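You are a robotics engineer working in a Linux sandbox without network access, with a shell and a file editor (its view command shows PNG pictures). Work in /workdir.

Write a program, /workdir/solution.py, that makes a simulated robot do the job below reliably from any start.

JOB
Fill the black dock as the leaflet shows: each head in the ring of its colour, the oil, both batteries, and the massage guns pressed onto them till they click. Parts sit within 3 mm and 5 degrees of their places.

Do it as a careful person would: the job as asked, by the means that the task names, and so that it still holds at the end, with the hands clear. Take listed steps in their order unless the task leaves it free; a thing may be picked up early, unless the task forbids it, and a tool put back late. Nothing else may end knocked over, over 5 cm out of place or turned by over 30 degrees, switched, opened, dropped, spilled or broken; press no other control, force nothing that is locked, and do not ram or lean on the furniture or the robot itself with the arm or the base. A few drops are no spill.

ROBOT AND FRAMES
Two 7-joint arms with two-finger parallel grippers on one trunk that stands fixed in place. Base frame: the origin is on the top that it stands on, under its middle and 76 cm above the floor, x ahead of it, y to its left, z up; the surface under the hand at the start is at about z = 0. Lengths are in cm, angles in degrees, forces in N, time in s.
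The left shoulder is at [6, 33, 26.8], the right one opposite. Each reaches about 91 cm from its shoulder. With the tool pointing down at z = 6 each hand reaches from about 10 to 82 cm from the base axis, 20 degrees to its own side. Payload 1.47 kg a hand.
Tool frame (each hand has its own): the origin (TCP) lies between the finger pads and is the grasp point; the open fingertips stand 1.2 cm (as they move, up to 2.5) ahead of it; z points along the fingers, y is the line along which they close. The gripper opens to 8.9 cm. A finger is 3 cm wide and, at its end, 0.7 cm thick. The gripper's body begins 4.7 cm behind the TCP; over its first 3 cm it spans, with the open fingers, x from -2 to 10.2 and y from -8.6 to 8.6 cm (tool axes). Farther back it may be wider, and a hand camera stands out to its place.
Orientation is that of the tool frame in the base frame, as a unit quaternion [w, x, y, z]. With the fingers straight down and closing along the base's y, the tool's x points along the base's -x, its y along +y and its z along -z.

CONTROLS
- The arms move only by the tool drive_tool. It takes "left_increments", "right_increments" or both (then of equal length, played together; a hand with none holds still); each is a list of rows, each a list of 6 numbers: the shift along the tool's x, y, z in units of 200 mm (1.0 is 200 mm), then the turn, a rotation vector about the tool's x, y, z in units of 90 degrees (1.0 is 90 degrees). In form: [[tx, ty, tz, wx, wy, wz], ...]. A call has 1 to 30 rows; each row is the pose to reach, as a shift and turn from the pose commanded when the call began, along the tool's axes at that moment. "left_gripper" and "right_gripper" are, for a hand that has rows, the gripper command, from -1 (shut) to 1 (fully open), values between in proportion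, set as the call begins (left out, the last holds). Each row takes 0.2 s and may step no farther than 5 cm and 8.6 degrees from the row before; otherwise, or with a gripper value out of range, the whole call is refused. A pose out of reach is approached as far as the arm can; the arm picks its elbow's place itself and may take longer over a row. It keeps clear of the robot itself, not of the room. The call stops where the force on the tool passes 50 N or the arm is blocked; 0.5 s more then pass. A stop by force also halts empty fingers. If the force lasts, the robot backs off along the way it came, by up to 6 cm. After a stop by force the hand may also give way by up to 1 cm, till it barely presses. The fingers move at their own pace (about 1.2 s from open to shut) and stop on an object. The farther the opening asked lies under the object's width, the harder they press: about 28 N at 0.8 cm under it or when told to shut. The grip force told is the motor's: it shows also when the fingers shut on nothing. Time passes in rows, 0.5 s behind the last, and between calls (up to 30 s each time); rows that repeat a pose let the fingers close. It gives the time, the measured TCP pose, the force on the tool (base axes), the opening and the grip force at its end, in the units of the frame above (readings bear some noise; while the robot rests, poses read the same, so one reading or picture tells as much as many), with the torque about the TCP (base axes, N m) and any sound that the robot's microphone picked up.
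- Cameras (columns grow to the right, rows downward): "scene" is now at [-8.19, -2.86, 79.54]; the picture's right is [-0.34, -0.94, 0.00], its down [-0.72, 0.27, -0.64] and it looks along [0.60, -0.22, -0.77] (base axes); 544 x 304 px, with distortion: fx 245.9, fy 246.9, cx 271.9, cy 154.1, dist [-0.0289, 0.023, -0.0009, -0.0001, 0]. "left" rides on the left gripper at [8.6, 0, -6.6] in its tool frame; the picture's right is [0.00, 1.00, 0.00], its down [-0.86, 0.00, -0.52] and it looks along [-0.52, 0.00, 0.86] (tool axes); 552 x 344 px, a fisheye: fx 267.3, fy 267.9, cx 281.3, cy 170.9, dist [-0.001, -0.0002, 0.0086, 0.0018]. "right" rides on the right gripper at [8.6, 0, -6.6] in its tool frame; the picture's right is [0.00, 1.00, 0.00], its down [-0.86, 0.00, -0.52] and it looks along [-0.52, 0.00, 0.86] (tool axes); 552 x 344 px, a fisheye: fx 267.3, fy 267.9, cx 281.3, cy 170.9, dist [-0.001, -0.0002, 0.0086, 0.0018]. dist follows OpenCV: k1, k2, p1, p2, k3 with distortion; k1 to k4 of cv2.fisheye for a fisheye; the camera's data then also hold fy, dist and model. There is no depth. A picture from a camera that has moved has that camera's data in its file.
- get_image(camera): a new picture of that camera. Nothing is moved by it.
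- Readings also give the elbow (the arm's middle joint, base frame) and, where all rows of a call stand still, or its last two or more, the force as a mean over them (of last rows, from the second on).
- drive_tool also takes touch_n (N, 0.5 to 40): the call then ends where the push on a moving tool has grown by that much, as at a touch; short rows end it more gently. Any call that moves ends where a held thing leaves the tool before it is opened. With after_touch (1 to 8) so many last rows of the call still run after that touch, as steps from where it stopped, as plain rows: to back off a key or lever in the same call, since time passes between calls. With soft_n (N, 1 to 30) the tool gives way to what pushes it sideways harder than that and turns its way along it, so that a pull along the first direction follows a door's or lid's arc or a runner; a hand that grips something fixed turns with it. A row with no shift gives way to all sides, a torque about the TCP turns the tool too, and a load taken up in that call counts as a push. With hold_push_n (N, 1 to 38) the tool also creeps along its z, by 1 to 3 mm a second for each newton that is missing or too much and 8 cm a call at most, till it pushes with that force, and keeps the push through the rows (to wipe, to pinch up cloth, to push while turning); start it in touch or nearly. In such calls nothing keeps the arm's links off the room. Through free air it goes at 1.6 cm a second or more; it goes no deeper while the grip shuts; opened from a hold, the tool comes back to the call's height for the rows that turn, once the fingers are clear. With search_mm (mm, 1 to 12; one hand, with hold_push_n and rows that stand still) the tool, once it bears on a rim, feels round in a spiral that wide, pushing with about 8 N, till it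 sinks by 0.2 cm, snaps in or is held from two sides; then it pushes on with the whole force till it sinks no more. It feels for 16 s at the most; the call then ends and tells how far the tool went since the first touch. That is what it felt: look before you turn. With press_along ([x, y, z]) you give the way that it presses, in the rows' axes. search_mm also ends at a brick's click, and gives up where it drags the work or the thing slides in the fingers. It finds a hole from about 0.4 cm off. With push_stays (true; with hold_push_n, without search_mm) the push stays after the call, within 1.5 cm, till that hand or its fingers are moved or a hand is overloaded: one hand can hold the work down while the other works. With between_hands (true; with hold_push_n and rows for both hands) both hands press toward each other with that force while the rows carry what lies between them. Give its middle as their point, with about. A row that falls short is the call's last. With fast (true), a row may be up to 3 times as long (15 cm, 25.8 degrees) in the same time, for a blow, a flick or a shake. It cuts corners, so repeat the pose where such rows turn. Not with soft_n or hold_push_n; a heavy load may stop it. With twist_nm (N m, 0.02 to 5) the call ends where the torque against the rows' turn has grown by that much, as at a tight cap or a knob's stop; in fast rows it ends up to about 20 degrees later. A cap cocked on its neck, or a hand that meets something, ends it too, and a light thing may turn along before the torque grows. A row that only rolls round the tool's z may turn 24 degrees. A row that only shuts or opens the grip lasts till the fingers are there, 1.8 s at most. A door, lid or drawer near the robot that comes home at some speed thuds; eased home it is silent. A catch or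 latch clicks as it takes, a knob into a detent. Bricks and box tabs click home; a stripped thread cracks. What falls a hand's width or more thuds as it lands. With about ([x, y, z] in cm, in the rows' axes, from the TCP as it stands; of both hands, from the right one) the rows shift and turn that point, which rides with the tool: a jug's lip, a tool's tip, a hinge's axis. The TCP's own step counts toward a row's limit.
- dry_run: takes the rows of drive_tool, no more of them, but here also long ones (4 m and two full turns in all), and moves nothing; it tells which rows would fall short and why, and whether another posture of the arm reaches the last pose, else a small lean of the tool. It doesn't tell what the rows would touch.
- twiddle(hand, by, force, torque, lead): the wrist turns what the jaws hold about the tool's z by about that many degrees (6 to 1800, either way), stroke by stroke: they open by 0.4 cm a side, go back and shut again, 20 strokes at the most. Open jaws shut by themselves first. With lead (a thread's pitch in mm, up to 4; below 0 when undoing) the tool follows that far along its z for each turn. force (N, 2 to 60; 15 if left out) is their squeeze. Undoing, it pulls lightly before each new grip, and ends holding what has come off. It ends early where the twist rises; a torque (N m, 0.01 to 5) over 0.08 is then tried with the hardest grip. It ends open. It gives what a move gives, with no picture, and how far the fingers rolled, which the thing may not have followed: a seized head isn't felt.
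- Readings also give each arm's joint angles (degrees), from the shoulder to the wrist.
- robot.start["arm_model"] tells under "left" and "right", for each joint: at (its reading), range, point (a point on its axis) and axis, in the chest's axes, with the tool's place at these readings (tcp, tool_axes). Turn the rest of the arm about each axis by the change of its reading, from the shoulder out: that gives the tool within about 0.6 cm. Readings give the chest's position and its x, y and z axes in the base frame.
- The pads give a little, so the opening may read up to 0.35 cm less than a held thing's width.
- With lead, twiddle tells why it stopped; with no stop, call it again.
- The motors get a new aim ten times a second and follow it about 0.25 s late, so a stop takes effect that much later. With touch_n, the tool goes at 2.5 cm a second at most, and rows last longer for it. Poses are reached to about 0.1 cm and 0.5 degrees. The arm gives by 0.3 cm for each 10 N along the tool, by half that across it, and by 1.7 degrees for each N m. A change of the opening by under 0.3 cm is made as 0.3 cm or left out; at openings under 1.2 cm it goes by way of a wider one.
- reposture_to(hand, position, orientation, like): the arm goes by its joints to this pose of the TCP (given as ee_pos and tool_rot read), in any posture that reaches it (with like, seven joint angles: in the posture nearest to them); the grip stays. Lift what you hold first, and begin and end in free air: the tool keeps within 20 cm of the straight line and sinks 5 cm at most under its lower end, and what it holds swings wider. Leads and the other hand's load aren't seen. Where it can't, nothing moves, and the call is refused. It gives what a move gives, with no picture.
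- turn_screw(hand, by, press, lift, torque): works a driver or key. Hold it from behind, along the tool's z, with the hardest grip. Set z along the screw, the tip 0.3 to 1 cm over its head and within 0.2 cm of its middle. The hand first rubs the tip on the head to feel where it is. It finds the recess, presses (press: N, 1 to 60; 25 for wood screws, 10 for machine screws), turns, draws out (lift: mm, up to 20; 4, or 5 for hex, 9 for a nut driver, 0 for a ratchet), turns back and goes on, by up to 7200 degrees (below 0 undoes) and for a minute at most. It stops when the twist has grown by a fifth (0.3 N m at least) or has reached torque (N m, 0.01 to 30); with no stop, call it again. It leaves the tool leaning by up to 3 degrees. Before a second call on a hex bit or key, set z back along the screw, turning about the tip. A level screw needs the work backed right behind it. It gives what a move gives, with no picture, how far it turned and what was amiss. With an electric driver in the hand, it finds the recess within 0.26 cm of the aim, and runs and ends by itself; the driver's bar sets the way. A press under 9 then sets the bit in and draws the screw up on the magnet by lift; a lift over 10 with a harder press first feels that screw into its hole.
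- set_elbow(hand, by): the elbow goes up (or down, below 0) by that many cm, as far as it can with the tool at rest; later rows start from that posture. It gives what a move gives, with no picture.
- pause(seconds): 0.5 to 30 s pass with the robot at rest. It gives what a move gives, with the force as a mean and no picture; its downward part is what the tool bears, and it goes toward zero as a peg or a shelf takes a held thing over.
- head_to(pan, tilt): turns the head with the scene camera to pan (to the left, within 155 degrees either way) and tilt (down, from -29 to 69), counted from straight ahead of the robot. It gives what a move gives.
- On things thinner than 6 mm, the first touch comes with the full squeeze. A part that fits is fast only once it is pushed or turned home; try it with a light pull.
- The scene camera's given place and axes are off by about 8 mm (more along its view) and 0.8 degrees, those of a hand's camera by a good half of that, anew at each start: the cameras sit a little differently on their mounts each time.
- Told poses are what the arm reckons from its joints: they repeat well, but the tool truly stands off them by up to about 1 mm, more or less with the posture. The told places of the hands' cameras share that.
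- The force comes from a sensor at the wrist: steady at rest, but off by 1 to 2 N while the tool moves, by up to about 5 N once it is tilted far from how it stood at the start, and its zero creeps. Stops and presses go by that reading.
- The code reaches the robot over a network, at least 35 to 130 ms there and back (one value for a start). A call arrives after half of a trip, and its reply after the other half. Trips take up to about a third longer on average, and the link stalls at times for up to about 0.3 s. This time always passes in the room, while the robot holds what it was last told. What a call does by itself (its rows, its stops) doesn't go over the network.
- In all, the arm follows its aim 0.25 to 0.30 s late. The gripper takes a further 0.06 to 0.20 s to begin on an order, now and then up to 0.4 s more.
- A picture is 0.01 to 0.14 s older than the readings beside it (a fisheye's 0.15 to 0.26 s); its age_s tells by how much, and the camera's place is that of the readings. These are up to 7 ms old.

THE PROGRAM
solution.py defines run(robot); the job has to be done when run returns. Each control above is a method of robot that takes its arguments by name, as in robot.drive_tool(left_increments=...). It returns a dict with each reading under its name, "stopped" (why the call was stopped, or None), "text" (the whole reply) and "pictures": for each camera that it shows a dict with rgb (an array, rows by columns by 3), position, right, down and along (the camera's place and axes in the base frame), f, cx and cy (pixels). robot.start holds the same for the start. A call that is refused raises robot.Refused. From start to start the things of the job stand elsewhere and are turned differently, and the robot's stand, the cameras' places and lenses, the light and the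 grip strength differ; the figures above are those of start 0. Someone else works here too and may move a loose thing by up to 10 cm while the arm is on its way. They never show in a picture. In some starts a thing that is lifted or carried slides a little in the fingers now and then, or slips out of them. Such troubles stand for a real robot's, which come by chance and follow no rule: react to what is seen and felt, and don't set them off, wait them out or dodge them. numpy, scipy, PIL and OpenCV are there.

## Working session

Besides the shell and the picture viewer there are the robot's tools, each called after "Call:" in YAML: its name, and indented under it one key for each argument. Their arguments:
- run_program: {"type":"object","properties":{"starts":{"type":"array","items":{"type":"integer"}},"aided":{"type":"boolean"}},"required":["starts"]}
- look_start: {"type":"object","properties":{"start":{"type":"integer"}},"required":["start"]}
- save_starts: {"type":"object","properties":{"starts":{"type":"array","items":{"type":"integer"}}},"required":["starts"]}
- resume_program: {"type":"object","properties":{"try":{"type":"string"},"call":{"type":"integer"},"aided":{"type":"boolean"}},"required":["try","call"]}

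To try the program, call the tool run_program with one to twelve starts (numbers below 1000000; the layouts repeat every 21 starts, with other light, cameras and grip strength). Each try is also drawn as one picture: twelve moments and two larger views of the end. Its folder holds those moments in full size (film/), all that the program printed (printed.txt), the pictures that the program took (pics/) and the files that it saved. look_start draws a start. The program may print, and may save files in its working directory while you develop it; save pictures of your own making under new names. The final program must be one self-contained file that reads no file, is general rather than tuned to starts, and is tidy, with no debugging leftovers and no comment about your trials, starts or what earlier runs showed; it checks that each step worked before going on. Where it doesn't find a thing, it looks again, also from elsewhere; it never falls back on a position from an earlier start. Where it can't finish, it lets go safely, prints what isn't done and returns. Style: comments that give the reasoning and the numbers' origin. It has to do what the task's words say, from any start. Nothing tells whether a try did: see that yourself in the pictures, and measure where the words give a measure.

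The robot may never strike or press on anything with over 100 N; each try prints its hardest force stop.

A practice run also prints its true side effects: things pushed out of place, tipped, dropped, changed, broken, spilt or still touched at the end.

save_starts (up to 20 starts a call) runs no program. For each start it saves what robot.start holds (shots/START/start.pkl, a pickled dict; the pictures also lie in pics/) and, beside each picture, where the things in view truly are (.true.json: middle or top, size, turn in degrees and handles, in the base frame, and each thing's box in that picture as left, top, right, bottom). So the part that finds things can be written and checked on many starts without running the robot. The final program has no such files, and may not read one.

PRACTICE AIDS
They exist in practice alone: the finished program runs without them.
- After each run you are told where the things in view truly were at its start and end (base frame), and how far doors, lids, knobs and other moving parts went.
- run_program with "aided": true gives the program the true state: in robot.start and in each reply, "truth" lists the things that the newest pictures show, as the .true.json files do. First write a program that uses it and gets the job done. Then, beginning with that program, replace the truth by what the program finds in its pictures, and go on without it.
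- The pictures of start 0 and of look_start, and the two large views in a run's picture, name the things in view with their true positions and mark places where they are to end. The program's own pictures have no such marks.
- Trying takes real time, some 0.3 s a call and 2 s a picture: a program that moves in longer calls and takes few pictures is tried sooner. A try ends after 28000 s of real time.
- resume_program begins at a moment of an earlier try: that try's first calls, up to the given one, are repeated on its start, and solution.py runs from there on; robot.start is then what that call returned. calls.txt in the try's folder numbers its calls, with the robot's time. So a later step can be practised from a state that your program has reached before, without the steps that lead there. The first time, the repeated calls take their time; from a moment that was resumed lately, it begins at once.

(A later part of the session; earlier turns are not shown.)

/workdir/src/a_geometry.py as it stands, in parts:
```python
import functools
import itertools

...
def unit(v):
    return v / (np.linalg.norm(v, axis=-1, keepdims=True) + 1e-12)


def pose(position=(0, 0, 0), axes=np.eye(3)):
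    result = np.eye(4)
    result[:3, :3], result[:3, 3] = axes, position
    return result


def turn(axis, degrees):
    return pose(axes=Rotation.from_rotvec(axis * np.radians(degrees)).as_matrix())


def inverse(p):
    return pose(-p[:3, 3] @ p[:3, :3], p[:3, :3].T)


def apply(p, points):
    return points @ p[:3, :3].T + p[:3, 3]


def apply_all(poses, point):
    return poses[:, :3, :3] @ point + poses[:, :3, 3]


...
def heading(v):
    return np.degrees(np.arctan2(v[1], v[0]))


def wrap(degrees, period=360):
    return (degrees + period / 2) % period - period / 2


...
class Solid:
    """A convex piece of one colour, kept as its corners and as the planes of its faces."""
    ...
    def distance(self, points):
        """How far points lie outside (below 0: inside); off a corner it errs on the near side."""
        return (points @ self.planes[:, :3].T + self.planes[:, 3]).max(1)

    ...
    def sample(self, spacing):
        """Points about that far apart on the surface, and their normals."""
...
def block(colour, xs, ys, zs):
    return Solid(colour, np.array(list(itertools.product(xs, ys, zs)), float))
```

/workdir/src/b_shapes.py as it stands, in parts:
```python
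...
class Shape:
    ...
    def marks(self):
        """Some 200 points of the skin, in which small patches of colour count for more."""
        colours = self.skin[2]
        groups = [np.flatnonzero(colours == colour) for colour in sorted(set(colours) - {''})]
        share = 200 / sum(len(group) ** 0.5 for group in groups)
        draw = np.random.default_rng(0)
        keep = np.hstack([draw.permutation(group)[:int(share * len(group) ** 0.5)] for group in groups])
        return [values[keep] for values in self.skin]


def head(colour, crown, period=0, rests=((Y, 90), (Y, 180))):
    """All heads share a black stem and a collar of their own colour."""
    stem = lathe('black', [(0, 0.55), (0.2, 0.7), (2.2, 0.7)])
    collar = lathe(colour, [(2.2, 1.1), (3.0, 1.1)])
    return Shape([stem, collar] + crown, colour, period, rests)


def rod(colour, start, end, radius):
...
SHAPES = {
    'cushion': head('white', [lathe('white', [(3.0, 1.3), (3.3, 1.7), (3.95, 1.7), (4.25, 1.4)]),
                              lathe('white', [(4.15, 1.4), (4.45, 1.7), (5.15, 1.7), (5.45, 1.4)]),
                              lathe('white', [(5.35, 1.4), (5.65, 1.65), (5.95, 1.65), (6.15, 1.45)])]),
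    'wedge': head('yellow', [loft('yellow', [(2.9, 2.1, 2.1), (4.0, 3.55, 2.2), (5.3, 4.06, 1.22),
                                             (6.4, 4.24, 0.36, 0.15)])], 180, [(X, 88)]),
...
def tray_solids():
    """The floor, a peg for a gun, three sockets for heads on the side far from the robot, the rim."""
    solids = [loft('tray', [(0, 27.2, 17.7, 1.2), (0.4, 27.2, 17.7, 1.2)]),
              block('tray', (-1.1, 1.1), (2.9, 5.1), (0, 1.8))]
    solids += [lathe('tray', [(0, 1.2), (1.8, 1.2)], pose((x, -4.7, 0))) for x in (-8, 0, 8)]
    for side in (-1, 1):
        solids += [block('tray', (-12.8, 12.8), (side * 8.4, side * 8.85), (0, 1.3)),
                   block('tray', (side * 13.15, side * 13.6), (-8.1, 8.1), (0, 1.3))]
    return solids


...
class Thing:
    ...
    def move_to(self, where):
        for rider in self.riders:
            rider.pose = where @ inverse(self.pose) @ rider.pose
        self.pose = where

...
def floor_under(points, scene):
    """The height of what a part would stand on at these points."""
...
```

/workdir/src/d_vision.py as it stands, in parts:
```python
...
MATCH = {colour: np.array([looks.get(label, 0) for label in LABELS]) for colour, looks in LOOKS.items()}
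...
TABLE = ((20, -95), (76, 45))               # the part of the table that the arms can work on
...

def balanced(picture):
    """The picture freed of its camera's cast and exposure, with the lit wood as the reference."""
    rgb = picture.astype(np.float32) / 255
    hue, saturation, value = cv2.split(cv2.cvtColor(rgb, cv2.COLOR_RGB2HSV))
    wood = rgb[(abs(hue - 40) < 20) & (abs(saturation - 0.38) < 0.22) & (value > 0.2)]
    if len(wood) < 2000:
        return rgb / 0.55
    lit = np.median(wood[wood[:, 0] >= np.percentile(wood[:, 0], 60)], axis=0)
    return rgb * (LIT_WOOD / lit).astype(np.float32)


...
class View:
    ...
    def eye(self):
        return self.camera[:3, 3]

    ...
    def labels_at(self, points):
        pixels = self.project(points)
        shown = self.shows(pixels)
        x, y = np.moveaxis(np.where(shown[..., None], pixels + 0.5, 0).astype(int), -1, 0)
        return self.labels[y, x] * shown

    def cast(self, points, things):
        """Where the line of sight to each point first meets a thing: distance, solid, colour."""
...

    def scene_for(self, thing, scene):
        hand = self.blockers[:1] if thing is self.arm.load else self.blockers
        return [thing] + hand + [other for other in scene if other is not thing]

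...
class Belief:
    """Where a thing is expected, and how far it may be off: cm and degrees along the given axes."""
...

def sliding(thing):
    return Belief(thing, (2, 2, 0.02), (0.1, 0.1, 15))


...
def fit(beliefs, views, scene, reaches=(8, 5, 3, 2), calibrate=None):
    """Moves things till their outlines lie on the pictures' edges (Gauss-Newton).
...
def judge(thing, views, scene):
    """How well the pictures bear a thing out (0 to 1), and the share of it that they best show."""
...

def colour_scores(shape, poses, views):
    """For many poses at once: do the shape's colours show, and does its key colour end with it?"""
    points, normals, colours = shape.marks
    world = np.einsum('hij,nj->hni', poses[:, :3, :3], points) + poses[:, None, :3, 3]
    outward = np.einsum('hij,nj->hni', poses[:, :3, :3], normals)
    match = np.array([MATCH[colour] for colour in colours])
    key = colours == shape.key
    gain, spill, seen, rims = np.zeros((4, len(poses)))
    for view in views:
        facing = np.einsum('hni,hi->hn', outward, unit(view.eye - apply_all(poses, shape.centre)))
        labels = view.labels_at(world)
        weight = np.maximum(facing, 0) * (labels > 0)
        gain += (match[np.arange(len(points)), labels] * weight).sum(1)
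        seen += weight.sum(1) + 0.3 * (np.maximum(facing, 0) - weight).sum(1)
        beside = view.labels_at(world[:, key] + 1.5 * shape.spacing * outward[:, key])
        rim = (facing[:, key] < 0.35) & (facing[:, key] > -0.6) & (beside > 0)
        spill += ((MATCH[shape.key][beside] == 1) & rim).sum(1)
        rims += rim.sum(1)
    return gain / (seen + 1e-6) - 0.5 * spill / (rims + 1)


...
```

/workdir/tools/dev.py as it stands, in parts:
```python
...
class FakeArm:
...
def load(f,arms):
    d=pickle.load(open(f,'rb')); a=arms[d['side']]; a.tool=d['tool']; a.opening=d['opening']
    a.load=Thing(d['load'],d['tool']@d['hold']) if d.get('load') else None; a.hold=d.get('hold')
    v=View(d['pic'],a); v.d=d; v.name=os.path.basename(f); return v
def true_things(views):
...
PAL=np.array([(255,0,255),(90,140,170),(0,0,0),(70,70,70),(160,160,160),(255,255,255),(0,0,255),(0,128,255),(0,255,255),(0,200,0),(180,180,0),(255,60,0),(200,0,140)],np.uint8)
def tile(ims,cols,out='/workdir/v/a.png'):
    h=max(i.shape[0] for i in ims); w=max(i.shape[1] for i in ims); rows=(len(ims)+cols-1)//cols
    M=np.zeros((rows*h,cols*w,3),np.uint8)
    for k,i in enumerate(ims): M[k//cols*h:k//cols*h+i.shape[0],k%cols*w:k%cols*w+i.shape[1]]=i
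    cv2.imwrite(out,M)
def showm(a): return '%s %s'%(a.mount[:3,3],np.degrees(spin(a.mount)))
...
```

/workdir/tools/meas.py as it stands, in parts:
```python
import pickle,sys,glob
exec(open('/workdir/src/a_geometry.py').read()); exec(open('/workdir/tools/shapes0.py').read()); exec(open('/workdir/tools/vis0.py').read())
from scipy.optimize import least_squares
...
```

View /workdir/v/a.png

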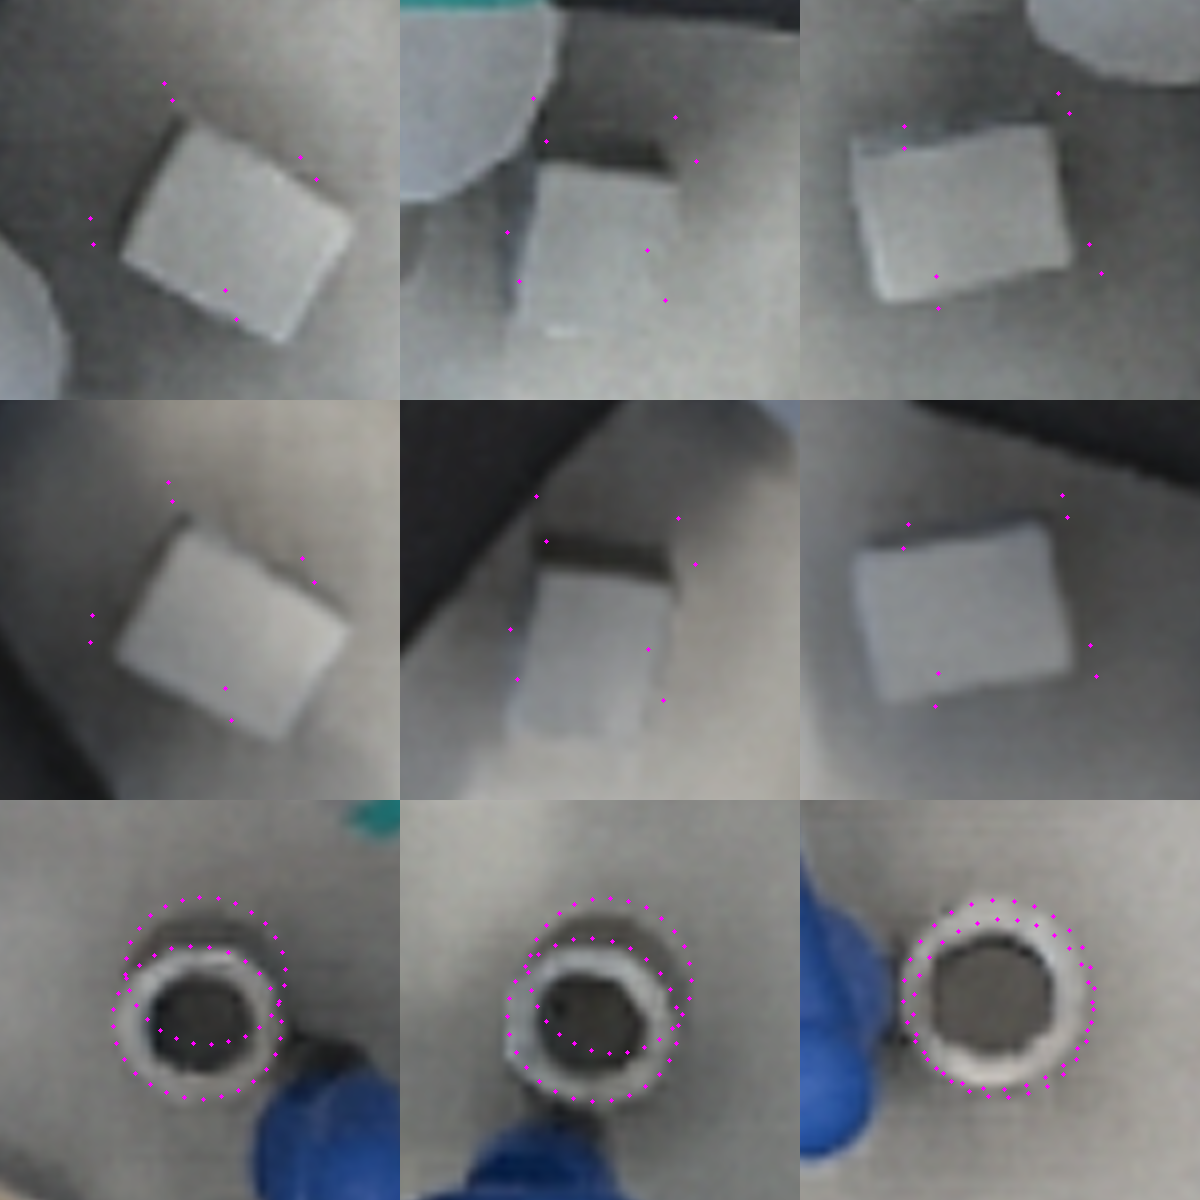

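```bash
cd /workdir; python - <<'E'
p='src/b_shapes.py'; s=open(p).read()
def rep(a,b):
    global s
    assert s.count(a)==1,a
    s=s.replace(a,b)
rep("block('tray', (-1.1, 1.1), (2.9, 5.1), (0, 1.8))","block('tray', (-2.1, 2.1), (3, 5), (0, 1.9))")
rep("[(0, 1.2), (1.8, 1.2)]","[(0, 1.15), (1.9, 1.15)]")
open(p,'w').write(s)
p='src/d_vision.py'; s=open(p).read()
s=s[:s.index("def colour_scores")]
s+='''def colour_scores(shape, poses, views, every=1):
    """For many poses at once: do the shape's colours show, and does its key colour end with it?"""
    points, normals, colours = (values[::every] for values in shape.marks)
    axes = poses[:, :3, :3].transpose(0, 2, 1)
    world, outward = points @ axes + poses[:, None, :3, 3], normals @ axes
    match = np.array([MATCH[colour] for colour in colours])
    key = colours == shape.key
    gain, spill, seen, rims = np.zeros((4, len(poses)))
    for view in views:
        facing = np.einsum('hni,hi->hn', outward, unit(view.eye - apply_all(poses, shape.centre)))
        labels = view.labels_at(world)
        weight = np.maximum(facing, 0) * (labels > 0)
        gain += (match[np.arange(len(points)), labels] * weight).sum(1)
        seen += weight.sum(1) + 0.3 * (np.maximum(facing, 0) - weight).sum(1)
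        beside = view.labels_at(world[:, key] + 1.5 * shape.spacing * outward[:, key])
        rim = (facing[:, key] < 0.35) & (facing[:, key] > -0.6) & (beside > 0)
        spill += ((MATCH[shape.key][beside] == 1) & rim).sum(1)
        rims += rim.sum(1)
    return gain / (seen + 1e-6) - 0.5 * spill / (rims + 1)


def polish(belief, views, spreads=(0.3, 0.2, 0.1)):
    """Moves a thing to where its colours match best, in ever smaller shares of its leeway."""
    thing, draw = belief.thing, np.random.default_rng(0)
    for spread in spreads:
        pivot = pose(apply(thing.pose, belief.pivot))
        steps = np.linalg.solve(belief.weights, draw.normal(0, spread, (6, 60))).T
        poses = pivot @ np.array([np.eye(4), *map(nudge, steps)]) @ inverse(pivot) @ thing.pose
        thing.move_to(poses[colour_scores(thing.shape, poses, views).argmax()])


def guesses(shape, rest, views, scene):
    """Poses in which the shape, lying so, would put its key colour on unexplained pixels of it."""
    points, normals, colours = shape.skin
    keyed = (colours == shape.key) & ((normals @ rest[:3, :3].T)[:, 2] > 0.2)
    anchor = apply(rest, (points[keyed] if keyed.any() else points).mean(0))
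    height = anchor[2] - apply(rest, shape.corners)[:, 2].min()
    found, draw = [], np.random.default_rng(0)
    for view in views:
        rays = view.rays(np.argwhere(MATCH[shape.key][view.labels] == 1)[:, ::-1])
        rays = rays[rays[:, 2] < -0.3]
        spots = view.eye + rays * (height - view.eye[2]) / rays[:, 2:]
        # Scattering closes the gaps that glare and other colours leave.
        spots[:, :2] += draw.normal(0, 0.1 * shape.radius, (len(spots), 2))
        spots = thinned(spots[on_table(spots)], 2 * shape.spacing)
        depth, _, met = view.cast(spots, view.blockers + scene)
        spots = spots[(met != shape.key) & (depth > np.linalg.norm(spots - view.eye, axis=1) - 3)]
        floors = floor_under(spots, scene)
        spots += (spots - view.eye) * (floors / (height - view.eye[2]))[:, None]
        found.append(spots[floors == 0] if shape.radius > 10 else spots)    # only parts are stacked
    spots = thinned(np.vstack(found), 2 * shape.spacing)
    yaws = np.arange(0, (shape.period if abs(rest[2, 2]) > 0.99 else 360) or 1, 15)
    poses = np.array([turn(Z, yaw) @ pose(-anchor) @ rest for yaw in yaws])
    poses = np.repeat(poses[None], len(spots), 0)
    poses[..., :3, 3] += spots[:, None]
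    return poses.reshape(-1, 4, 4)


def likeliest(shape, poses, views, count):
    """The few poses, well apart from each other, that the colours speak for most."""
    if len(poses) > 2000:
        rough = np.hstack([colour_scores(shape, batch, views, every=5)
                           for batch in np.array_split(poses, len(poses) // 2000)])
        poses = poses[np.argsort(-rough)[:2000]]
    scores, centres = colour_scores(shape, poses, views), apply_all(poses, shape.centre)
    found = []
    while len(found) < count and scores.max(initial=0) > 0.25:
        best = scores.argmax()
        found.append(poses[best])
        # The product of two turns' matrices is over 2.4 where they differ by under 45 degrees.
        alike = np.einsum('hij,ij->h', poses[:, :3, :3], poses[best, :3, :3]) > 2.4
        scores[alike & (np.linalg.norm(centres - centres[best], axis=1) < 0.3 * shape.radius)] = 0
    return found
'''
rep('''def balanced(picture):''','''def on_table(points):
    return ((points[:, :2] > TABLE[0]) & (points[:, :2] < TABLE[1])).all(1)


def thinned(points, spacing):
    return points[np.unique(np.round(points / spacing), axis=0, return_index=True)[1]]


def balanced(picture):''')
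open(p,'w').write(s)
E
cat > tools/t_search.py <<'E'
exec(open('/workdir/tools/dev.py').read())
def err(t,T):
    u=min([u for u in T if u.kind==t.kind],key=lambda u:np.linalg.norm(u.centre-t.centre))
    return 'd %s yaw %.0f tilt %.0f/%.0f'%(t.centre-u.centre,wrap(heading(t.pose[:3,0])-u.t['yaw'],t.shape.period or 1e-9),t.tilt,u.t['tilt'] or 0)
for d in sorted(glob.glob('/workdir/runs/014_*'))[:int(sys.argv[1])]:
    arms={s:FakeArm(s) for s in('left','right')}
    V={os.path.basename(f)[2:-4]:load(f,arms) for f in sorted(glob.glob(d+'/p_*.pkl'))}
    T=true_things(V.values()); print(d)
    scene=[]; views=[V['o0'],V['o1']]
    for kind in('dock','leaflet','tray','tray'):
        t0=time.time(); sh=SHAPES[kind]; G=guesses(sh,sh.rests[0],views,scene); C=likeliest(sh,G,views,6); t1=time.time(); R=[]
        for p in C:
            t=Thing(kind,p); polish(sliding(t),views,(.5,.3,.15)); cs=colour_scores(sh,t.pose[None],views)[0]; fit([sliding(t)],views,scene); R.append((judge(t,views,scene),cs,t))
        print(kind,len(G),'%.1f %.1f s'%(t1-t0,time.time()-t1))
        R.sort(key=lambda r:-r[0][0])
        for j,cs,t in R[:3]: print('    %.2f %.2f c%.2f'%(*j,cs),err(t,T))
        if R: scene.append(R[0][2])
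E
python tools/t_search.py 6
```

```text
/workdir/runs/014_start20
dock 51216 1.2 0.4 s
    0.79 1.00 c0.75 d [ 0.27  0.14 -0.02] yaw 1 tilt 0/0
    0.12 1.00 c0.52 d [-34.84 -45.46  -0.01] yaw 147 tilt 0/0
    0.10 1.00 c0.47 d [-29.12 -46.32  -0.  ] yaw 149 tilt 0/0
leaflet 7212 0.5 0.2 s
    0.29 1.00 c0.57 d [38.53 10.23 -0.05] yaw -5 tilt 0/0
    0.22 0.66 c0.51 d [51.02 14.93 -0.05] yaw 49 tilt 0/0
    0.22 1.00 c0.51 d [ 39.6  -48.4   -0.06] yaw 7 tilt 0/0
tray 15540 0.8 0.4 s
    0.42 0.97 c0.58 d [0.37 5.21 0.  ] yaw 0 tilt 0/0
    0.40 0.98 c0.62 d [3.83 0.05 0.  ] yaw 1 tilt 0/0
    0.23 0.94 c0.65 d [-41.44 -28.35  -0.01] yaw -20 tilt 0/0
tray 13344 0.6 0.3 s
    0.27 0.95 c0.52 d [-38.34 -15.38  -0.01] yaw -2 tilt 0/0
    0.23 0.94 c0.65 d [-41.44 -28.35  -0.01] yaw -20 tilt 0/0
    0.20 0.90 c0.56 d [-43.57 -21.57   0.01] yaw 70 tilt 0/0
/workdir/runs/014_start23
dock 46128 1.0 0.4 s
    0.74 1.00 c0.75 d [-0.56 -0.08 -0.05] yaw -0 tilt 0/0
    0.11 1.00 c0.54 d [-35.26 -45.8   -0.02] yaw -24 tilt 0/0
    0.10 1.00 c0.51 d [-36.36 -45.59   0.01] yaw -32 tilt 0/0
leaflet 7356 0.5 0.2 s
    0.13 1.00 c0.56 d [ 37.41 -22.73  -0.05] yaw -5 tilt 0/0
    0.11 0.70 c0.53 d [ 18.44 -32.56  -0.06] yaw 89 tilt 0/0
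    0.10 1.00 c0.53 d [ 33.36 -29.88  -0.06] yaw 8 tilt 0/0
tray 16692 0.6 0.3 s
    0.51 0.98 c0.65 d [-34.59 -24.64  -0.02] yaw -4 tilt 0/0
    0.46 0.96 c0.64 d [-34.47 -21.84  -0.01] yaw -4 tilt 0/0
    0.26 0.77 c0.65 d [-38.19  26.59  -0.02] yaw 18 tilt 0/0
tray 14904 0.6 0.3 s
    0.44 0.98 c0.58 d [-0.82  0.01 -0.01] yaw 0 tilt 0/0
    0.19 0.43 c0.58 d [-40.91   4.24  -0.02] yaw 52 tilt 0/0
    0.18 0.65 c0.58 d [-36.23   0.48  -0.01] yaw 62 tilt 0/0
/workdir/runs/014_start26
dock 67200 1.3 0.4 s
    0.75 1.00 c0.66 d [0.44 0.55 0.07] yaw -0 tilt 0/0
    0.10 1.00 c0.54 d [-31.77 -43.83  -0.01] yaw -28 tilt 0/0
    0.10 1.00 c0.53 d [-34.77 -43.36   0.01] yaw -26 tilt 0/0
leaflet 6804 0.5 0.3 s
    0.57 0.64 c0.60 d [-0.28 -0.97 -0.06] yaw 0 tilt 0/0
    0.12 0.94 c0.58 d [ 4.9  -4.06 -0.05] yaw -76 tilt 0/0
    0.11 0.75 c0.59 d [ 9.41 18.27 -0.03] yaw -86 tilt 0/0
tray 16296 0.7 0.4 s
    0.46 0.86 c0.55 d [-0.69  8.9  -0.01] yaw -0 tilt 0/0
    0.43 0.68 c0.63 d [-1.53 15.88 -0.  ] yaw -1 tilt 0/0
    0.14 0.42 c0.58 d [ -0.43 -16.23   0.01] yaw -13 tilt 0/0
tray 14388 0.7 0.4 s
    0.15 0.88 c0.63 d [ 0.01 -4.    0.  ] yaw 82 tilt 0/0
    0.14 0.42 c0.58 d [ -0.43 -16.23   0.01] yaw -13 tilt 0/0
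    0.14 0.95 c0.61 d [ 5.   0.6 -0. ] yaw -89 tilt 0/0
/workdir/runs/014_start35
dock 50352 1.1 0.5 s
    0.34 1.00 c0.77 d [-0.49 -0.16 -0.04] yaw 1 tilt 0/0
    0.11 1.00 c0.50 d [-32.58 -44.67  -0.01] yaw -37 tilt 0/0
    0.09 1.00 c0.48 d [-31.76 -43.53  -0.01] yaw -46 tilt 0/0
leaflet 7140 0.5 0.3 s
    0.18 1.00 c0.58 d [ 35.89 -23.39  -0.05] yaw 2 tilt 0/0
    0.16 1.00 c0.59 d [ 36.29 -32.91  -0.04] yaw 5 tilt 0/0
    0.13 1.00 c0.54 d [35.14  4.78 -0.05] yaw -10 tilt 0/0
tray 15468 0.7 0.4 s
    0.21 0.86 c0.59 d [-35.45 -28.93   0.01] yaw 14 tilt 0/0
    0.18 0.95 c0.60 d [-38.75 -22.39  -0.01] yaw 46 tilt 0/0
    0.15 0.92 c0.54 d [-1.64 -3.91  0.  ] yaw 6 tilt 0/0
tray 13884 0.7 0.5 s
    0.17 0.95 c0.54 d [ 0.19  3.72 -0.01] yaw -90 tilt 0/0
    0.15 0.92 c0.54 d [-1.64 -3.91  0.  ] yaw 6 tilt 0/0
    0.13 0.96 c0.54 d [-0.25 -1.16  0.  ] yaw -79 tilt 0/0
/workdir/runs/014_start39
dock 52992 1.2 0.5 s
    0.76 1.00 c0.76 d [-0.25 -0.44 -0.  ] yaw -0 tilt 0/0
    0.10 1.00 c0.50 d [-30.89 -47.01  -0.02] yaw 89 tilt 0/0
    0.08 1.00 c0.49 d [-30.45 -47.29  -0.01] yaw 74 tilt 0/0
leaflet 6912 0.5 0.3 s
    0.18 1.00 c0.54 d [ 33.92 -29.9   -0.08] yaw -17 tilt 0/0
    0.14 0.87 c0.63 d [12.04 -8.01 -0.05] yaw 86 tilt 0/0
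    0.12 1.00 c0.63 d [35.34  8.7  -0.05] yaw -6 tilt 0/0
tray 15672 0.7 0.4 s
    0.55 0.85 c0.64 d [-32.85  26.03   0.  ] yaw 17 tilt 0/0
    0.48 0.98 c0.63 d [-0.37 -0.41 -0.  ] yaw 0 tilt 0/0
    0.31 0.95 c0.67 d [-36.17 -22.44  -0.01] yaw 11 tilt 0/0
tray 13428 0.7 0.4 s
    0.48 0.98 c0.63 d [-0.37 -0.41 -0.  ] yaw 0 tilt 0/0
    0.23 0.99 c0.59 d [-0.61  5.59  0.  ] yaw 1 tilt 0/0
    0.17 0.96 c0.59 d [-0.59  7.59 -0.01] yaw 88 tilt 0/0
/workdir/runs/014_start7
dock 53448 1.2 0.4 s
    0.65 1.00 c0.82 d [ 0.22 -0.14 -0.07] yaw 0 tilt 0/0
    0.08 1.00 c0.51 d [-31.34 -47.25   0.02] yaw -32 tilt 0/0
    0.07 1.00 c0.48 d [-25.49 -45.85   0.01] yaw -36 tilt 0/0
leaflet 7128 0.5 0.3 s
    0.21 1.00 c0.55 d [31.88 11.39 -0.06] yaw 2 tilt 0/0
    0.19 1.00 c0.59 d [ 31.93 -26.99  -0.04] yaw 32 tilt 0/0
    0.16 1.00 c0.60 d [ 30.62 -19.64  -0.06] yaw 28 tilt 0/0
tray 17172 0.7 0.4 s
    0.46 0.98 c0.64 d [ 0.51 -0.12 -0.04] yaw -0 tilt 0/0
    0.26 0.95 c0.60 d [-38.5  -23.21   0.01] yaw 28 tilt 0/0
    0.21 0.84 c0.67 d [-36.55  27.54  -0.  ] yaw -13 tilt 0/0
tray 14856 0.7 0.4 s
    0.27 0.82 c0.56 d [-41.54  24.77   0.  ] yaw 72 tilt 0/0
    0.26 0.65 c0.56 d [-39.26   8.59  -0.01] yaw -4 tilt 0/0
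    0.26 0.95 c0.60 d [-38.5  -23.21   0.01] yaw 28 tilt 0/0
```

```bash
cd /workdir; python - <<'E'
def edit(p):
    global s,path
    path=p; s=open(p).read()
def rep(a,b):
    global s
    assert s.count(a)==1,a
    s=s.replace(a,b); open(path,'w').write(s)
edit('src/b_shapes.py')
rep('''        return [values[keep] for values in self.skin]
''','''        return [values[keep] for values in self.skin]

    @functools.cached_property
    def halo(self):
        """Some 200 points a little outside the shape's hull, and their normals."""
        points, normals = Solid('', self.corners).sample(self.spacing)
        flanks = 1 + 9 * (abs(normals[:, 2]) < 0.7)     # they show the outline from above
        keep = np.random.default_rng(0).choice(len(points), 200, p=flanks / flanks.sum())
        return points[keep] + 1.5 * self.spacing * normals[keep], normals[keep]
''')
edit('src/d_vision.py')
a=s.index("def colour_scores"); b=s.index("def polish")
rep(s[a:b],'''def colour_scores(shape, poses, views, every=1):
    """For many poses at once: do the shape's colours show, and does its key colour end with it?"""
    points, normals, colours = (values[::every] for values in shape.marks)
    halo, halo_normals = (values[::every] for values in shape.halo)
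    axes, origins = poses[:, :3, :3].transpose(0, 2, 1), poses[:, None, :3, 3]
    match = np.array([MATCH[colour] for colour in colours])
    gain, seen, spill, rims = np.zeros((4, len(poses)))
    for view in views:
        sight = np.einsum('hij,hj->hi', axes, unit(view.eye - apply_all(poses, shape.centre)))
        facing, labels = np.maximum(sight @ normals.T, 0), view.labels_at(points @ axes + origins)
        gain += (facing * match[np.arange(len(points)), labels]).sum(1)
        seen += (facing * np.where(labels > 0, 1, 0.3)).sum(1)
        labels = view.labels_at(halo @ axes + origins)
        rim = (abs(sight @ halo_normals.T + 0.15) < 0.5) & (labels > 0)
        spill += (rim & (MATCH[shape.key][labels] == 1)).sum(1)
        rims += rim.sum(1)
    return gain / (seen + 1e-6) * (1 - spill / (rims + 1))


''')
rep("Belief(thing, (2, 2, 0.02), (0.1, 0.1, 15))","Belief(thing, (2, 2, 0.001), (0.001, 0.001, 15))")
E
python tools/t_search.py 6 | grep -v -e "  0.[01]"
```

```text
/workdir/runs/014_start20
dock 51216 1.6 0.4 s
    0.79 1.00 c0.74 d [0.27 0.14 0.  ] yaw 1 tilt 0/0
leaflet 7212 0.5 0.2 s
    0.21 1.00 c0.55 d [38.37 11.02 -0.05] yaw -6 tilt 0/0
tray 15552 0.9 0.4 s
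    0.42 0.98 c0.79 d [ 0.34  3.77 -0.  ] yaw 0 tilt 0/0
    0.35 0.98 c0.85 d [ 0.24 -3.25  0.  ] yaw 0 tilt 0/0
tray 13260 0.6 0.4 s
    0.53 0.68 c0.65 d [ 0.46 13.02  0.  ] yaw 0 tilt 0/0
    0.49 0.96 c0.69 d [-38.85 -25.48  -0.  ] yaw -5 tilt 0/0
    0.24 0.65 c0.51 d [-35.29  -0.13   0.  ] yaw 76 tilt 0/0
/workdir/runs/014_start23
dock 46128 1.2 0.5 s
    0.71 1.00 c0.78 d [-0.56 -0.07 -0.  ] yaw -0 tilt 0/0
leaflet 7356 0.5 0.2 s
    0.23 1.00 c0.59 d [ 35.2  -44.94  -0.05] yaw -4 tilt 0/0
    0.22 0.44 c0.56 d [ -8.61 -42.26  -0.05] yaw -73 tilt 0/0
tray 17628 0.6 0.4 s
    0.41 0.90 c0.61 d [-0.6  -5.65  0.  ] yaw 0 tilt 0/0
    0.33 0.99 c0.72 d [-0.94  3.26  0.  ] yaw 0 tilt 0/0
tray 15528 0.6 0.4 s
    0.53 0.86 c0.62 d [-34.84 -30.85  -0.  ] yaw -5 tilt 0/0
    0.25 0.68 c0.59 d [-35.4    2.25  -0.  ] yaw 56 tilt 0/0
    0.21 0.98 c0.53 d [-39.88 -23.34  -0.  ] yaw -16 tilt 0/0
/workdir/runs/014_start26
dock 67200 1.6 0.5 s
    0.75 1.00 c0.64 d [0.44 0.54 0.  ] yaw -0 tilt 0/0
leaflet 6804 0.5 0.2 s
    0.24 0.60 c0.54 d [-1.06  1.52 -0.05] yaw -4 tilt 0/0
tray 16416 0.6 0.4 s
    0.64 0.98 c0.86 d [ 0.46  0.23 -0.  ] yaw -0 tilt 0/0
    0.48 0.97 c0.72 d [ 0.38  0.86 -0.  ] yaw 0 tilt 0/0
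    0.47 0.89 c0.67 d [-0.64  8.63  0.  ] yaw -0 tilt 0/0
tray 14100 0.6 0.4 s
    0.55 0.66 c0.66 d [-1.65 16.04 -0.  ] yaw -0 tilt 0/0
    0.48 0.97 c0.72 d [ 0.38  0.86 -0.  ] yaw 0 tilt 0/0
    0.27 0.94 c0.70 d [0.21 3.71 0.  ] yaw 0 tilt 0/0
/workdir/runs/014_start35
dock 50352 1.3 0.4 s
    0.33 1.00 c0.77 d [-0.49 -0.16  0.  ] yaw 1 tilt 0/0
leaflet 7140 0.5 0.2 s
    0.25 1.00 c0.57 d [ 40.14 -48.59  -0.05] yaw -1 tilt 0/0
tray 15792 0.6 0.4 s
    0.36 0.98 c0.72 d [-0.87 -0.2   0.  ] yaw 0 tilt 0/0
    0.21 0.96 c0.64 d [-37.72 -23.49   0.  ] yaw 2 tilt 0/0
    0.20 0.99 c0.72 d [-0.82  3.37 -0.  ] yaw -0 tilt 0/0
tray 13476 0.6 0.4 s
    0.40 0.86 c0.58 d [-34.8 -28.5   0. ] yaw 6 tilt 0/0
    0.21 0.96 c0.64 d [-37.72 -23.49   0.  ] yaw 2 tilt 0/0
/workdir/runs/014_start39
dock 52992 1.3 0.4 s
    0.76 1.00 c0.71 d [-0.25 -0.44  0.  ] yaw -0 tilt 0/0
leaflet 6912 0.4 0.2 s
    0.34 1.00 c0.58 d [ 32.32 -42.13  -0.05] yaw -17 tilt 0/0
tray 16320 0.6 0.3 s
    0.30 0.98 c0.77 d [-0.45  3.01 -0.  ] yaw 1 tilt 0/0
tray 13956 0.6 0.4 s
    0.55 0.85 c0.70 d [-32.85  26.03   0.  ] yaw 17 tilt 0/0
    0.31 0.95 c0.51 d [-36.23 -22.36  -0.  ] yaw 11 tilt 0/0
/workdir/runs/014_start7
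dock 53448 1.3 0.4 s
    0.59 1.00 c0.79 d [ 0.21 -0.13 -0.  ] yaw 0 tilt 0/0
leaflet 7128 0.5 0.2 s
    0.36 0.58 c0.53 d [-2.75 -0.06 -0.05] yaw -2 tilt 0/0
    0.30 1.00 c0.61 d [ 35.39 -44.36  -0.05] yaw 23 tilt 0/0
    0.22 1.00 c0.55 d [31.89 11.5  -0.05] yaw 2 tilt 0/0
tray 17748 0.6 0.4 s
    0.49 0.98 c0.92 d [ 0.51 -0.12  0.  ] yaw -0 tilt 0/0
    0.47 0.98 c0.92 d [ 0.49 -0.12 -0.  ] yaw -1 tilt 0/0
    0.36 0.95 c0.82 d [ 0.35 -0.08  0.  ] yaw 0 tilt 0/0
tray 15420 0.6 0.4 s
    0.36 0.95 c0.82 d [ 0.35 -0.08  0.  ] yaw 0 tilt 0/0
    0.21 0.99 c0.61 d [-5.19 -1.44 -0.  ] yaw 1 tilt 0/0
```

```bash
cd /workdir; cat > tools/ed.py <<'E'
class Ed:
    def __init__(e,p): e.p='/workdir/src/'+p; e.s=open(e.p).read()
    def rep(e,a,b):
        assert e.s.count(a)==1,(e.s.count(a),a)
        e.s=e.s.replace(a,b); open(e.p,'w').write(e.s); return e
    def between(e,a,b,new):
        i=e.s.index(a); j=e.s.index(b,i) if b else len(e.s)
        e.s=e.s[:i]+new+e.s[j:]; open(e.p,'w').write(e.s); return e
E
python - <<'E'
exec(open('tools/ed.py').read())
Ed('a_geometry.py').rep("import functools\n","import copy\nimport functools\nimport heapq\n")
e=Ed('d_vision.py')
e.rep('''    def scene_for(self, thing, scene):''','''    def without(self, things, but=()):
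        """The view with the pixels blanked that these things account for, but for some colours."""
        height, width = self.labels.shape
        grid = np.stack(np.meshgrid(np.arange(1.5, width, 4), np.arange(1.5, height, 4)), -1)
        met = self.cast(self.eye + self.rays(grid.reshape(-1, 2)), things)[2]
        covered = ~np.isin(met, ['nothing', *but]).reshape(grid.shape[:2])
        covered = cv2.resize(covered.astype(np.uint8), (width, height), interpolation=cv2.INTER_NEAREST)
        view = copy.copy(self)
        view.labels = np.where(cv2.dilate(covered, np.ones((5, 5), np.uint8)), 0, self.labels)
        return view

    def scene_for(self, thing, scene):''')
e.between("def guesses(","def likeliest",'''def guesses(shape, rest, views, scene):
    """Poses in which the shape, lying so, would put its key colour on pixels of that colour."""
    points, normals, colours = shape.skin
    keyed = (colours == shape.key) & ((normals @ rest[:3, :3].T)[:, 2] > 0.2)
    anchor = apply(rest, (points[keyed] if keyed.any() else points).mean(0))
    height = anchor[2] - apply(rest, shape.corners)[:, 2].min()
    found, draw = [], np.random.default_rng(0)
    for view in views:
        rays = view.rays(np.argwhere(MATCH[shape.key][view.labels] == 1)[:, ::-1])
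        rays = rays[rays[:, 2] < -0.3]
        spots = view.eye + rays * (height - view.eye[2]) / rays[:, 2:]
        # Scattering closes the gaps that glare and other colours leave.
        spots[:, :2] += draw.normal(0, 0.1 * shape.radius, (len(spots), 2))
        spots = thinned(spots[on_table(spots)], 2 * shape.spacing)
        floors = floor_under(spots, scene)
        found.append(spots + (spots - view.eye) * (floors / (height - view.eye[2]))[:, None])
    spots = thinned(np.vstack(found), 2 * shape.spacing)
    yaws = np.arange(0, (shape.period if abs(rest[2, 2]) > 0.99 else 360) or 1, 15)
    poses = np.array([turn(Z, yaw) @ pose(-anchor) @ rest for yaw in yaws])
    poses = np.repeat(poses[None], len(spots), 0)
    poses[..., :3, 3] += spots[:, None]
    return poses.reshape(-1, 4, 4)


''')
e.rep('''def sliding(thing):
    return Belief(thing, (2, 2, 0.001), (0.001, 0.001, 15))
''','''def sliding(thing, rise=1e-3):
    return Belief(thing, (2, 2, rise), (1e-3, 1e-3, 15))
''')
E
cat > src/e_world.py <<'E'


# ---------------------------------------------------------------------------------------------
# What is where.
# ---------------------------------------------------------------------------------------------

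FURNISHINGS = ('dock', 'leaflet', 'tray')
# Things that are really there score 0.5 to 0.9 with judge(), mistaken ones under 0.3.
LIKELY, CERTAIN = 0.36, 0.55


class World:
    def __init__(self):
        # The order of the search: the oil's white cap would pass for the cushion, and a battery's
        # teal for a gun's band. Trays show best once what stands in them is known.
        self.lost = [Thing(kind, np.eye(4)) for kind in (
            'dock', 'oil', 'battery', 'battery', 'gun', 'gun', 'ball', 'flat', 'bullet', 'fork', 'wedge',
            'cushion', 'leaflet', 'tray', 'tray')]
        self.order = list(self.lost)
        self.dock = self.lost[0]
        self.things = []

    def overlaps(self, thing):
        points = apply(thing.pose, thing.shape.marks[0])
        if thing.kind in FURNISHINGS:
            return np.mean(floor_under(points, self.things) > 0) > 0.05
        return any(np.mean(other.distance(points) < -0.1) > 0.1
                   for other in self.things if other.kind not in FURNISHINGS)

    def seek(self, thing, views, unexplained):
        """Tries to find a lost thing: standing, or else lying in any of its ways."""
        shape, part = thing.shape, thing.kind not in FURNISHINGS
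        scene = self.things + thing.riders
        best, found = LIKELY, None
        for rests in (shape.rests[:1], shape.rests[1:]):
            if best > CERTAIN or not rests:
                break
            poses = np.vstack([guesses(shape, rest, unexplained, scene * part) for rest in rests])
            for start in likeliest(shape, poses, unexplained, 6):
                thing.move_to(start)
                belief = tumbled if thing.tilt > 1 else functools.partial(sliding, rise=1 if part else 1e-3)
                polish(belief(thing), unexplained)
                fit([belief(thing)], views, scene, (10, 6, 4, 3, 2))
                score, shown = judge(thing, views, scene)
                LOG.append((thing.kind, score, shown, thing.pose, self.overlaps(thing)))
                if score > best and shown > 0.4 and not self.overlaps(thing):
                    best, found = score, thing.pose
        if found is not None:
            thing.move_to(found)
        return found is not None

    def search(self, views):
        known = self.things
        unexplained = [view.without(view.blockers + known, but=('slate', 'tray')) for view in views]
        for thing in sorted(self.lost, key=self.order.index):
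            if thing.kind in FURNISHINGS:
                open_views = [view.without(self.things) for view in unexplained]
            else:
                open_views = unexplained
            if thing in self.lost and self.seek(thing, views, open_views):
                found = [thing] + thing.riders
                self.lost = [other for other in self.lost if other not in found]
                self.things = self.things + found
                unexplained = [view.without(found, but=('slate', 'tray')) for view in unexplained]
LOG=[]
E
cat > tools/t_search.py <<'E'
exec(open('/workdir/tools/dev.py').read())
def err(t,T):
    u=min([u for u in T if u.kind==t.kind],key=lambda u:np.linalg.norm(u.centre-t.centre)); d=t.centre-u.centre
    return np.linalg.norm(d),'%s y%.0f t%.0f/%.0f'%(d,wrap(heading(t.pose[:3,0])-u.t['yaw'],t.shape.period or 1e-9),t.tilt,u.t['tilt'] or 0)
for d in sorted(glob.glob('/workdir/runs/014_*'))[int(sys.argv[1]):int(sys.argv[2])]:
    arms={s:FakeArm(s) for s in('left','right')}
    V={os.path.basename(f)[2:-4]:load(f,arms) for f in sorted(glob.glob(d+'/p_*.pkl'))}
    T=true_things(V.values()); print(d); W=World(); g=lambda c:[v for k,v in V.items() if k[0]==c]
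    t0=time.time()
    W.seek(W.dock,[V['o0']],[V['o0']]); W.things=[W.lost.pop(0)]
    fit([sliding(W.dock)],g('d')+g('o'),W.things,(16,12,8,5,3,2),arms['right']); 
    fit([Belief(W.dock,(.01,)*3,(.01,)*3)],g('l'),W.things,(12,8,5,3,2),arms['left']); print(showm(arms['right']),showm(arms['left']))
    for c in 'rlo':
        LOG.clear(); before=list(W.things); W.search(g(c))
        for t in W.things:
            if t not in before: print(c,'%8s %.2f %.2f'%(t.kind,*judge(t,g(c),W.things)),err(t,T)[1])
        bad=[(s,k,sh,p[:3,3]) for k,s,sh,p,o in LOG if err(Thing(k,p),T)[0]>1 and sh>.4 and not o]
        print('   false:',*['%s %.2f %.2f %s'%(k,s,sh,p.round()) for s,k,sh,p in sorted(bad,key=lambda b:-b[0])[:3]],'%.0fs'%(time.time()-t0))
    print('lost',[t.kind for t in W.lost])
E
python tools/t_search.py 0 3 > v/o1.txt 2>&1 & OMP_NUM_THREADS=1 python tools/t_search.py 3 6 > v/o2.txt 2>&1; wait; cat v/o1.txt v/o2.txt
```

```text
/workdir/runs/014_start20
[ 0.35 -1.03 -0.08] [0.74 1.44 0.01] [ 0.03 -0.18  0.21] [ 0.53 -0.41 -0.29]
   false: ball 0.30 0.90 [ 39. -75.   2.] ball 0.29 0.90 [ 37. -73.   2.] tray 0.28 1.00 [ 64. -49.   0.] 29s
l      oil 0.82 0.94 [ 0.43  0.83 -0.78] y-0 t0/0
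l   bullet 0.54 0.89 [0.19 2.59 0.2 ] y-0 t0/0
   false: oil 0.82 0.94 [ 59. -38.  -0.] bullet 0.54 0.89 [ 67. -39.   1.] fork 0.27 0.93 [67.  9. -2.] 73s
o      gun 0.61 0.79 [ 1.33 -0.24 -1.99] y1 t0/0
o      gun 0.54 0.89 [ 1.99 -1.29  0.07] y-0 t0/0
o     ball 0.92 0.81 [ 1.64 -0.83 -1.27] y-0 t0/0
o     flat 0.85 0.57 [ 1.48 -0.55 -1.83] y0 t0/0
o     fork 0.75 0.49 [ 1.56 -0.58 -1.89] y1 t0/0
o    wedge 0.44 0.90 [ 2.48 -2.5  -1.14] y-2 t0/0
o  cushion 0.52 0.81 [ 2.26 -1.37  0.04] y0 t0/0
o     tray 0.49 0.95 [-36.9  -27.12   0.  ] y-6 t0/0
o     tray 0.45 0.74 [ 1.29 -1.06 -0.  ] y0 t0/0
   false: ball 0.79 0.81 [68. -0. -1.] fork 0.65 0.76 [68.  8. -2.] fork 0.64 0.76 [68.  8. -2.] 86s
lost ['battery', 'battery', 'leaflet']
/workdir/runs/014_start23
[0.04 0.28 0.58] [ 0.29 -1.23 -0.44] [0.11 0.03 0.01] [ 0.13 -0.06  0.01]
   false: bullet 0.31 1.00 [ 67. -45.   1.] tray 0.30 1.00 [ 61. -51.  -0.] tray 0.30 1.00 [ 61. -51.  -0.] 26s
l      oil 0.83 0.86 [ 0.72 -0.88 -0.63] y-0 t0/0
l   bullet 0.51 0.92 [ 0.56 -0.08 -0.41] y0 t0/0
   false: oil 0.83 0.86 [ 60. -41.  -0.] gun 0.32 0.98 [52.  1.  3.] gun 0.32 0.98 [52.  1.  3.] 67s
o  battery 0.68 0.87 [-1.05  1.5  -0.96] y4 t0/0
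o      gun 0.65 0.92 [-0.87  0.77 -0.48] y-32 t92/91
o      gun 0.52 0.81 [-0.78  0.03 -2.07] y-0 t0/0
o     ball 0.95 0.89 [-0.84  0.76 -0.39] y-0 t0/0
o     flat 0.76 0.65 [-0.9   0.98 -0.4 ] y-0 t0/0
o     fork 0.63 0.59 [-0.89  0.87 -0.84] y0 t0/0
o    wedge 0.59 0.61 [-0.74  0.85 -1.08] y5 t0/0
o  cushion 0.65 0.72 [-0.63  0.73 -1.14] y-0 t0/0
o     tray 0.60 0.68 [-1.08  0.85 -0.  ] y0 t0/0
o     tray 0.41 0.70 [-0.99  1.1   0.  ] y-0 t0/0
   false: ball 0.83 0.89 [64.  1.  0.] cushion 0.65 0.81 [ 64. -51.  -1.] gun 0.64 0.92 [50.  3.  3.] 80s
lost ['battery', 'leaflet']
/workdir/runs/014_start26
[ 0.28 -0.18  0.22] [-0.61  0.24  0.14] [-0.37  0.27  0.03] [-0.07  0.34  0.35]
r      oil 0.74 0.93 [ 0.12  0.02 -0.04] y-0 t0/0
r  battery 0.48 0.95 [ 0.08  0.07 -0.04] y-0 t0/0
r      gun 0.80 0.94 [ 0.08 -0.06 -0.1 ] y-0 t0/0
r     ball 0.40 0.90 [-31.87 -75.64  -1.49] y0 t0/0
r   bullet 0.90 1.00 [0.08 0.07 0.05] y0 t0/0
r    wedge 0.75 1.00 [ 0.08 -0.04  0.04] y1 t0/0
r  cushion 0.41 0.84 [-30.62   2.47  -2.07] y-0 t0/0
r     tray 0.66 0.79 [-0.01  0.07 -0.  ] y-0 t0/0
   false: cushion 0.41 0.84 [ 35. -53.  -2.] ball 0.40 0.90 [ 36. -80.  -1.] ball 0.40 0.90 [ 36. -80.  -1.] 19s
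l  battery 0.58 0.97 [ 0.1   0.05 -0.12] y1 t0/0
l      gun 0.75 0.97 [-0.03  0.12 -0.21] y0 t0/0
l     flat 0.86 1.00 [-0.05  0.05 -0.26] y0 t0/0
l     fork 0.71 0.96 [ 0.06  0.1  -0.22] y-1 t0/0
l     tray 0.69 0.81 [-0.12  0.21 -0.  ] y0 t0/0
   false: gun 0.37 0.97 [60. -1.  0.] tray 0.33 0.89 [63. -1. -0.] tray 0.31 0.83 [62. 10. -0.] 25s
   false: leaflet 0.33 0.61 [ 30. -15.   0.] leaflet 0.14 0.49 [29. 42. -0.] leaflet 0.09 0.69 [37. 46. -0.] 26s
lost ['leaflet']
/workdir/runs/014_start35
[-0.27  0.08 -1.13] [0.26 0.09 0.34] [ 0.76  0.09 -0.57] [0.17 0.23 0.83]
r      oil 0.81 0.88 [-0.04  0.05 -0.07] y-0 t0/0
r  battery 0.59 0.95 [-0.03  0.03 -0.06] y0 t0/0
r      gun 0.80 0.94 [-0.04 -0.04 -0.08] y-0 t0/0
r      gun 0.45 0.89 [-0.41 -8.79  0.87] y31 t104/85
r     ball 0.45 0.87 [-29.7  -73.02  -1.68] y0 t67/0
r   bullet 0.79 1.00 [-0.04  0.02  0.02] y-0 t0/0
r    wedge 0.75 1.00 [-0.04  0.02 -0.02] y1 t0/0
r     tray 0.53 0.80 [-0.14  3.52  0.  ] y0 t0/0
   false: tray 0.53 0.80 [ 62. -46.   0.] ball 0.45 0.87 [ 32. -73.   1.] gun 0.45 0.89 [ 58. -13.   5.] 20s
l     flat 0.81 1.00 [ 0.13 -0.08 -0.07] y-0 t0/0
l     fork 0.79 0.93 [ 0.13 -0.05  0.  ] y-1 t0/0
   false: tray 0.32 0.95 [60. 11. -0.] tray 0.22 0.92 [60. 16. -0.] battery 0.21 1.00 [58.  2. -2.] 36s
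o  battery 0.71 0.92 [-0.16  0.3  -0.31] y2 t0/0
o  cushion 0.70 0.68 [-0.02 -0.16 -0.25] y0 t0/0
o     tray 0.49 0.96 [-35.53 -22.53   0.  ] y6 t0/0
   false: tray 0.49 0.96 [ 24. -16.   0.] tray 0.43 0.82 [59. 10.  0.] cushion 0.38 0.69 [66. -6. -1.] 40s
lost ['leaflet']
/workdir/runs/014_start39
[-0.61 -0.2  -1.2 ] [-0.84 -1.62 -0.77] [-0.23  0.23  0.21] [-0.02 -0.63  0.65]
   false: bullet 0.30 1.00 [ 35. -71.   3.] battery 0.30 0.97 [ 54. -58.   1.] battery 0.30 0.97 [ 54. -58.   1.] 26s
l      oil 0.60 0.94 [-0.24  1.29 -0.85] y-0 t0/0
l     flat 0.37 1.00 [ 0.82  0.97 -1.48] y0 t0/0
l   bullet 0.43 0.92 [-0.44  2.38 -0.35] y0 t0/0
   false: oil 0.60 0.94 [ 58. -36.  -0.] bullet 0.43 0.92 [ 66. -39.   0.] flat 0.37 1.00 [66. 16. -1.] 68s
o  battery 0.50 0.91 [-0.39 -0.15 -1.06] y-0 t105/0
o      gun 0.50 0.96 [-0.18  0.84 -0.12] y0 t0/0
o      gun 0.40 0.89 [-0.56  1.01  1.84] y3 t0/0
o     ball 0.52 0.91 [-0.21  1.2   1.53] y0 t0/0
o    wedge 0.54 0.90 [-0.18 -0.18 -1.33] y8 t0/0
o  cushion 0.64 0.80 [-0.05  0.68 -0.77] y0 t0/0
o     tray 0.37 0.89 [-36.31  27.03  -0.  ] y18 t0/0
   false: cushion 0.64 0.80 [ 64. -51.  -0.] cushion 0.64 0.81 [ 64. -51.  -0.] ball 0.52 0.91 [66.  0.  2.] 81s
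lost ['battery', 'fork', 'leaflet', 'tray']
/workdir/runs/014_start7
[-0.22 -0.1  -0.43] [-0.55  0.06  0.09] [0.   0.23 0.37] [0.03 0.08 0.  ]
r      oil 0.70 0.91 [ 0.07 -0.   -0.05] y-0 t0/0
r  battery 0.54 0.95 [ 0.13 -0.05 -0.06] y-1 t0/0
r      gun 0.80 0.94 [ 0.04 -0.1  -0.1 ] y-1 t0/0
r   bullet 0.94 1.00 [ 0.13 -0.08  0.11] y0 t0/0
r    wedge 0.89 1.00 [ 0.13 -0.05 -0.01] y0 t0/0
r     tray 0.68 0.77 [ 0.01  0.1  -0.  ] y-0 t0/0
   false: tray 0.38 0.82 [ 62. -46.  -0.] ball 0.34 0.89 [ 38. -74.   0.] ball 0.32 0.90 [ 38. -74.   0.] 16s
l  battery 0.61 0.97 [ 0.13  0.06 -0.04] y-0 t0/0
l      gun 0.80 0.98 [0.09 0.12 0.  ] y-0 t0/0
l     ball 0.97 0.98 [0.08 0.05 0.  ] y0 t0/0
l     flat 0.93 1.00 [ 0.12  0.04 -0.07] y-0 t0/0
l     fork 0.85 0.97 [0.01 0.04 0.05] y0 t0/0
l     tray 0.79 0.80 [ 0.12 -0.05 -0.  ] y0 t0/0
   false: gun 0.36 0.98 [58.  5.  0.] tray 0.34 0.75 [62. 12.  0.] tray 0.26 0.90 [61.  3.  0.] 35s
o  cushion 0.66 0.66 [ 0.1  -0.07 -0.12] y0 t0/0
   false: cushion 0.19 0.65 [ 61. -38.  -1.] cushion 0.18 0.65 [ 63. -38.  -2.] leaflet 0.17 0.60 [ 26. -49.  -0.] 36s
lost ['leaflet']
```

```bash
cd /workdir; cat > tools/t_lab.py <<'E'
exec(open('/workdir/tools/dev.py').read())
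ims=[]
for d in sys.argv[1].split(','):
    arms={s:FakeArm(s) for s in('left','right')}
    for n in sys.argv[2].split(','):
        v=load(glob.glob(f'/workdir/runs/{d}')[0]+'/p_%s.pkl'%n,arms)
        ims+=[np.clip(v.rgb[:,:,::-1]*170,0,255).astype(np.uint8)[:,90:460],PAL[v.labels][:,90:460]]
tile(ims,6)
E
python tools/t_lab.py 014*t26,014*t35,014*t7,014*t23 r0,r1,r2
```

```text
(no output)
```

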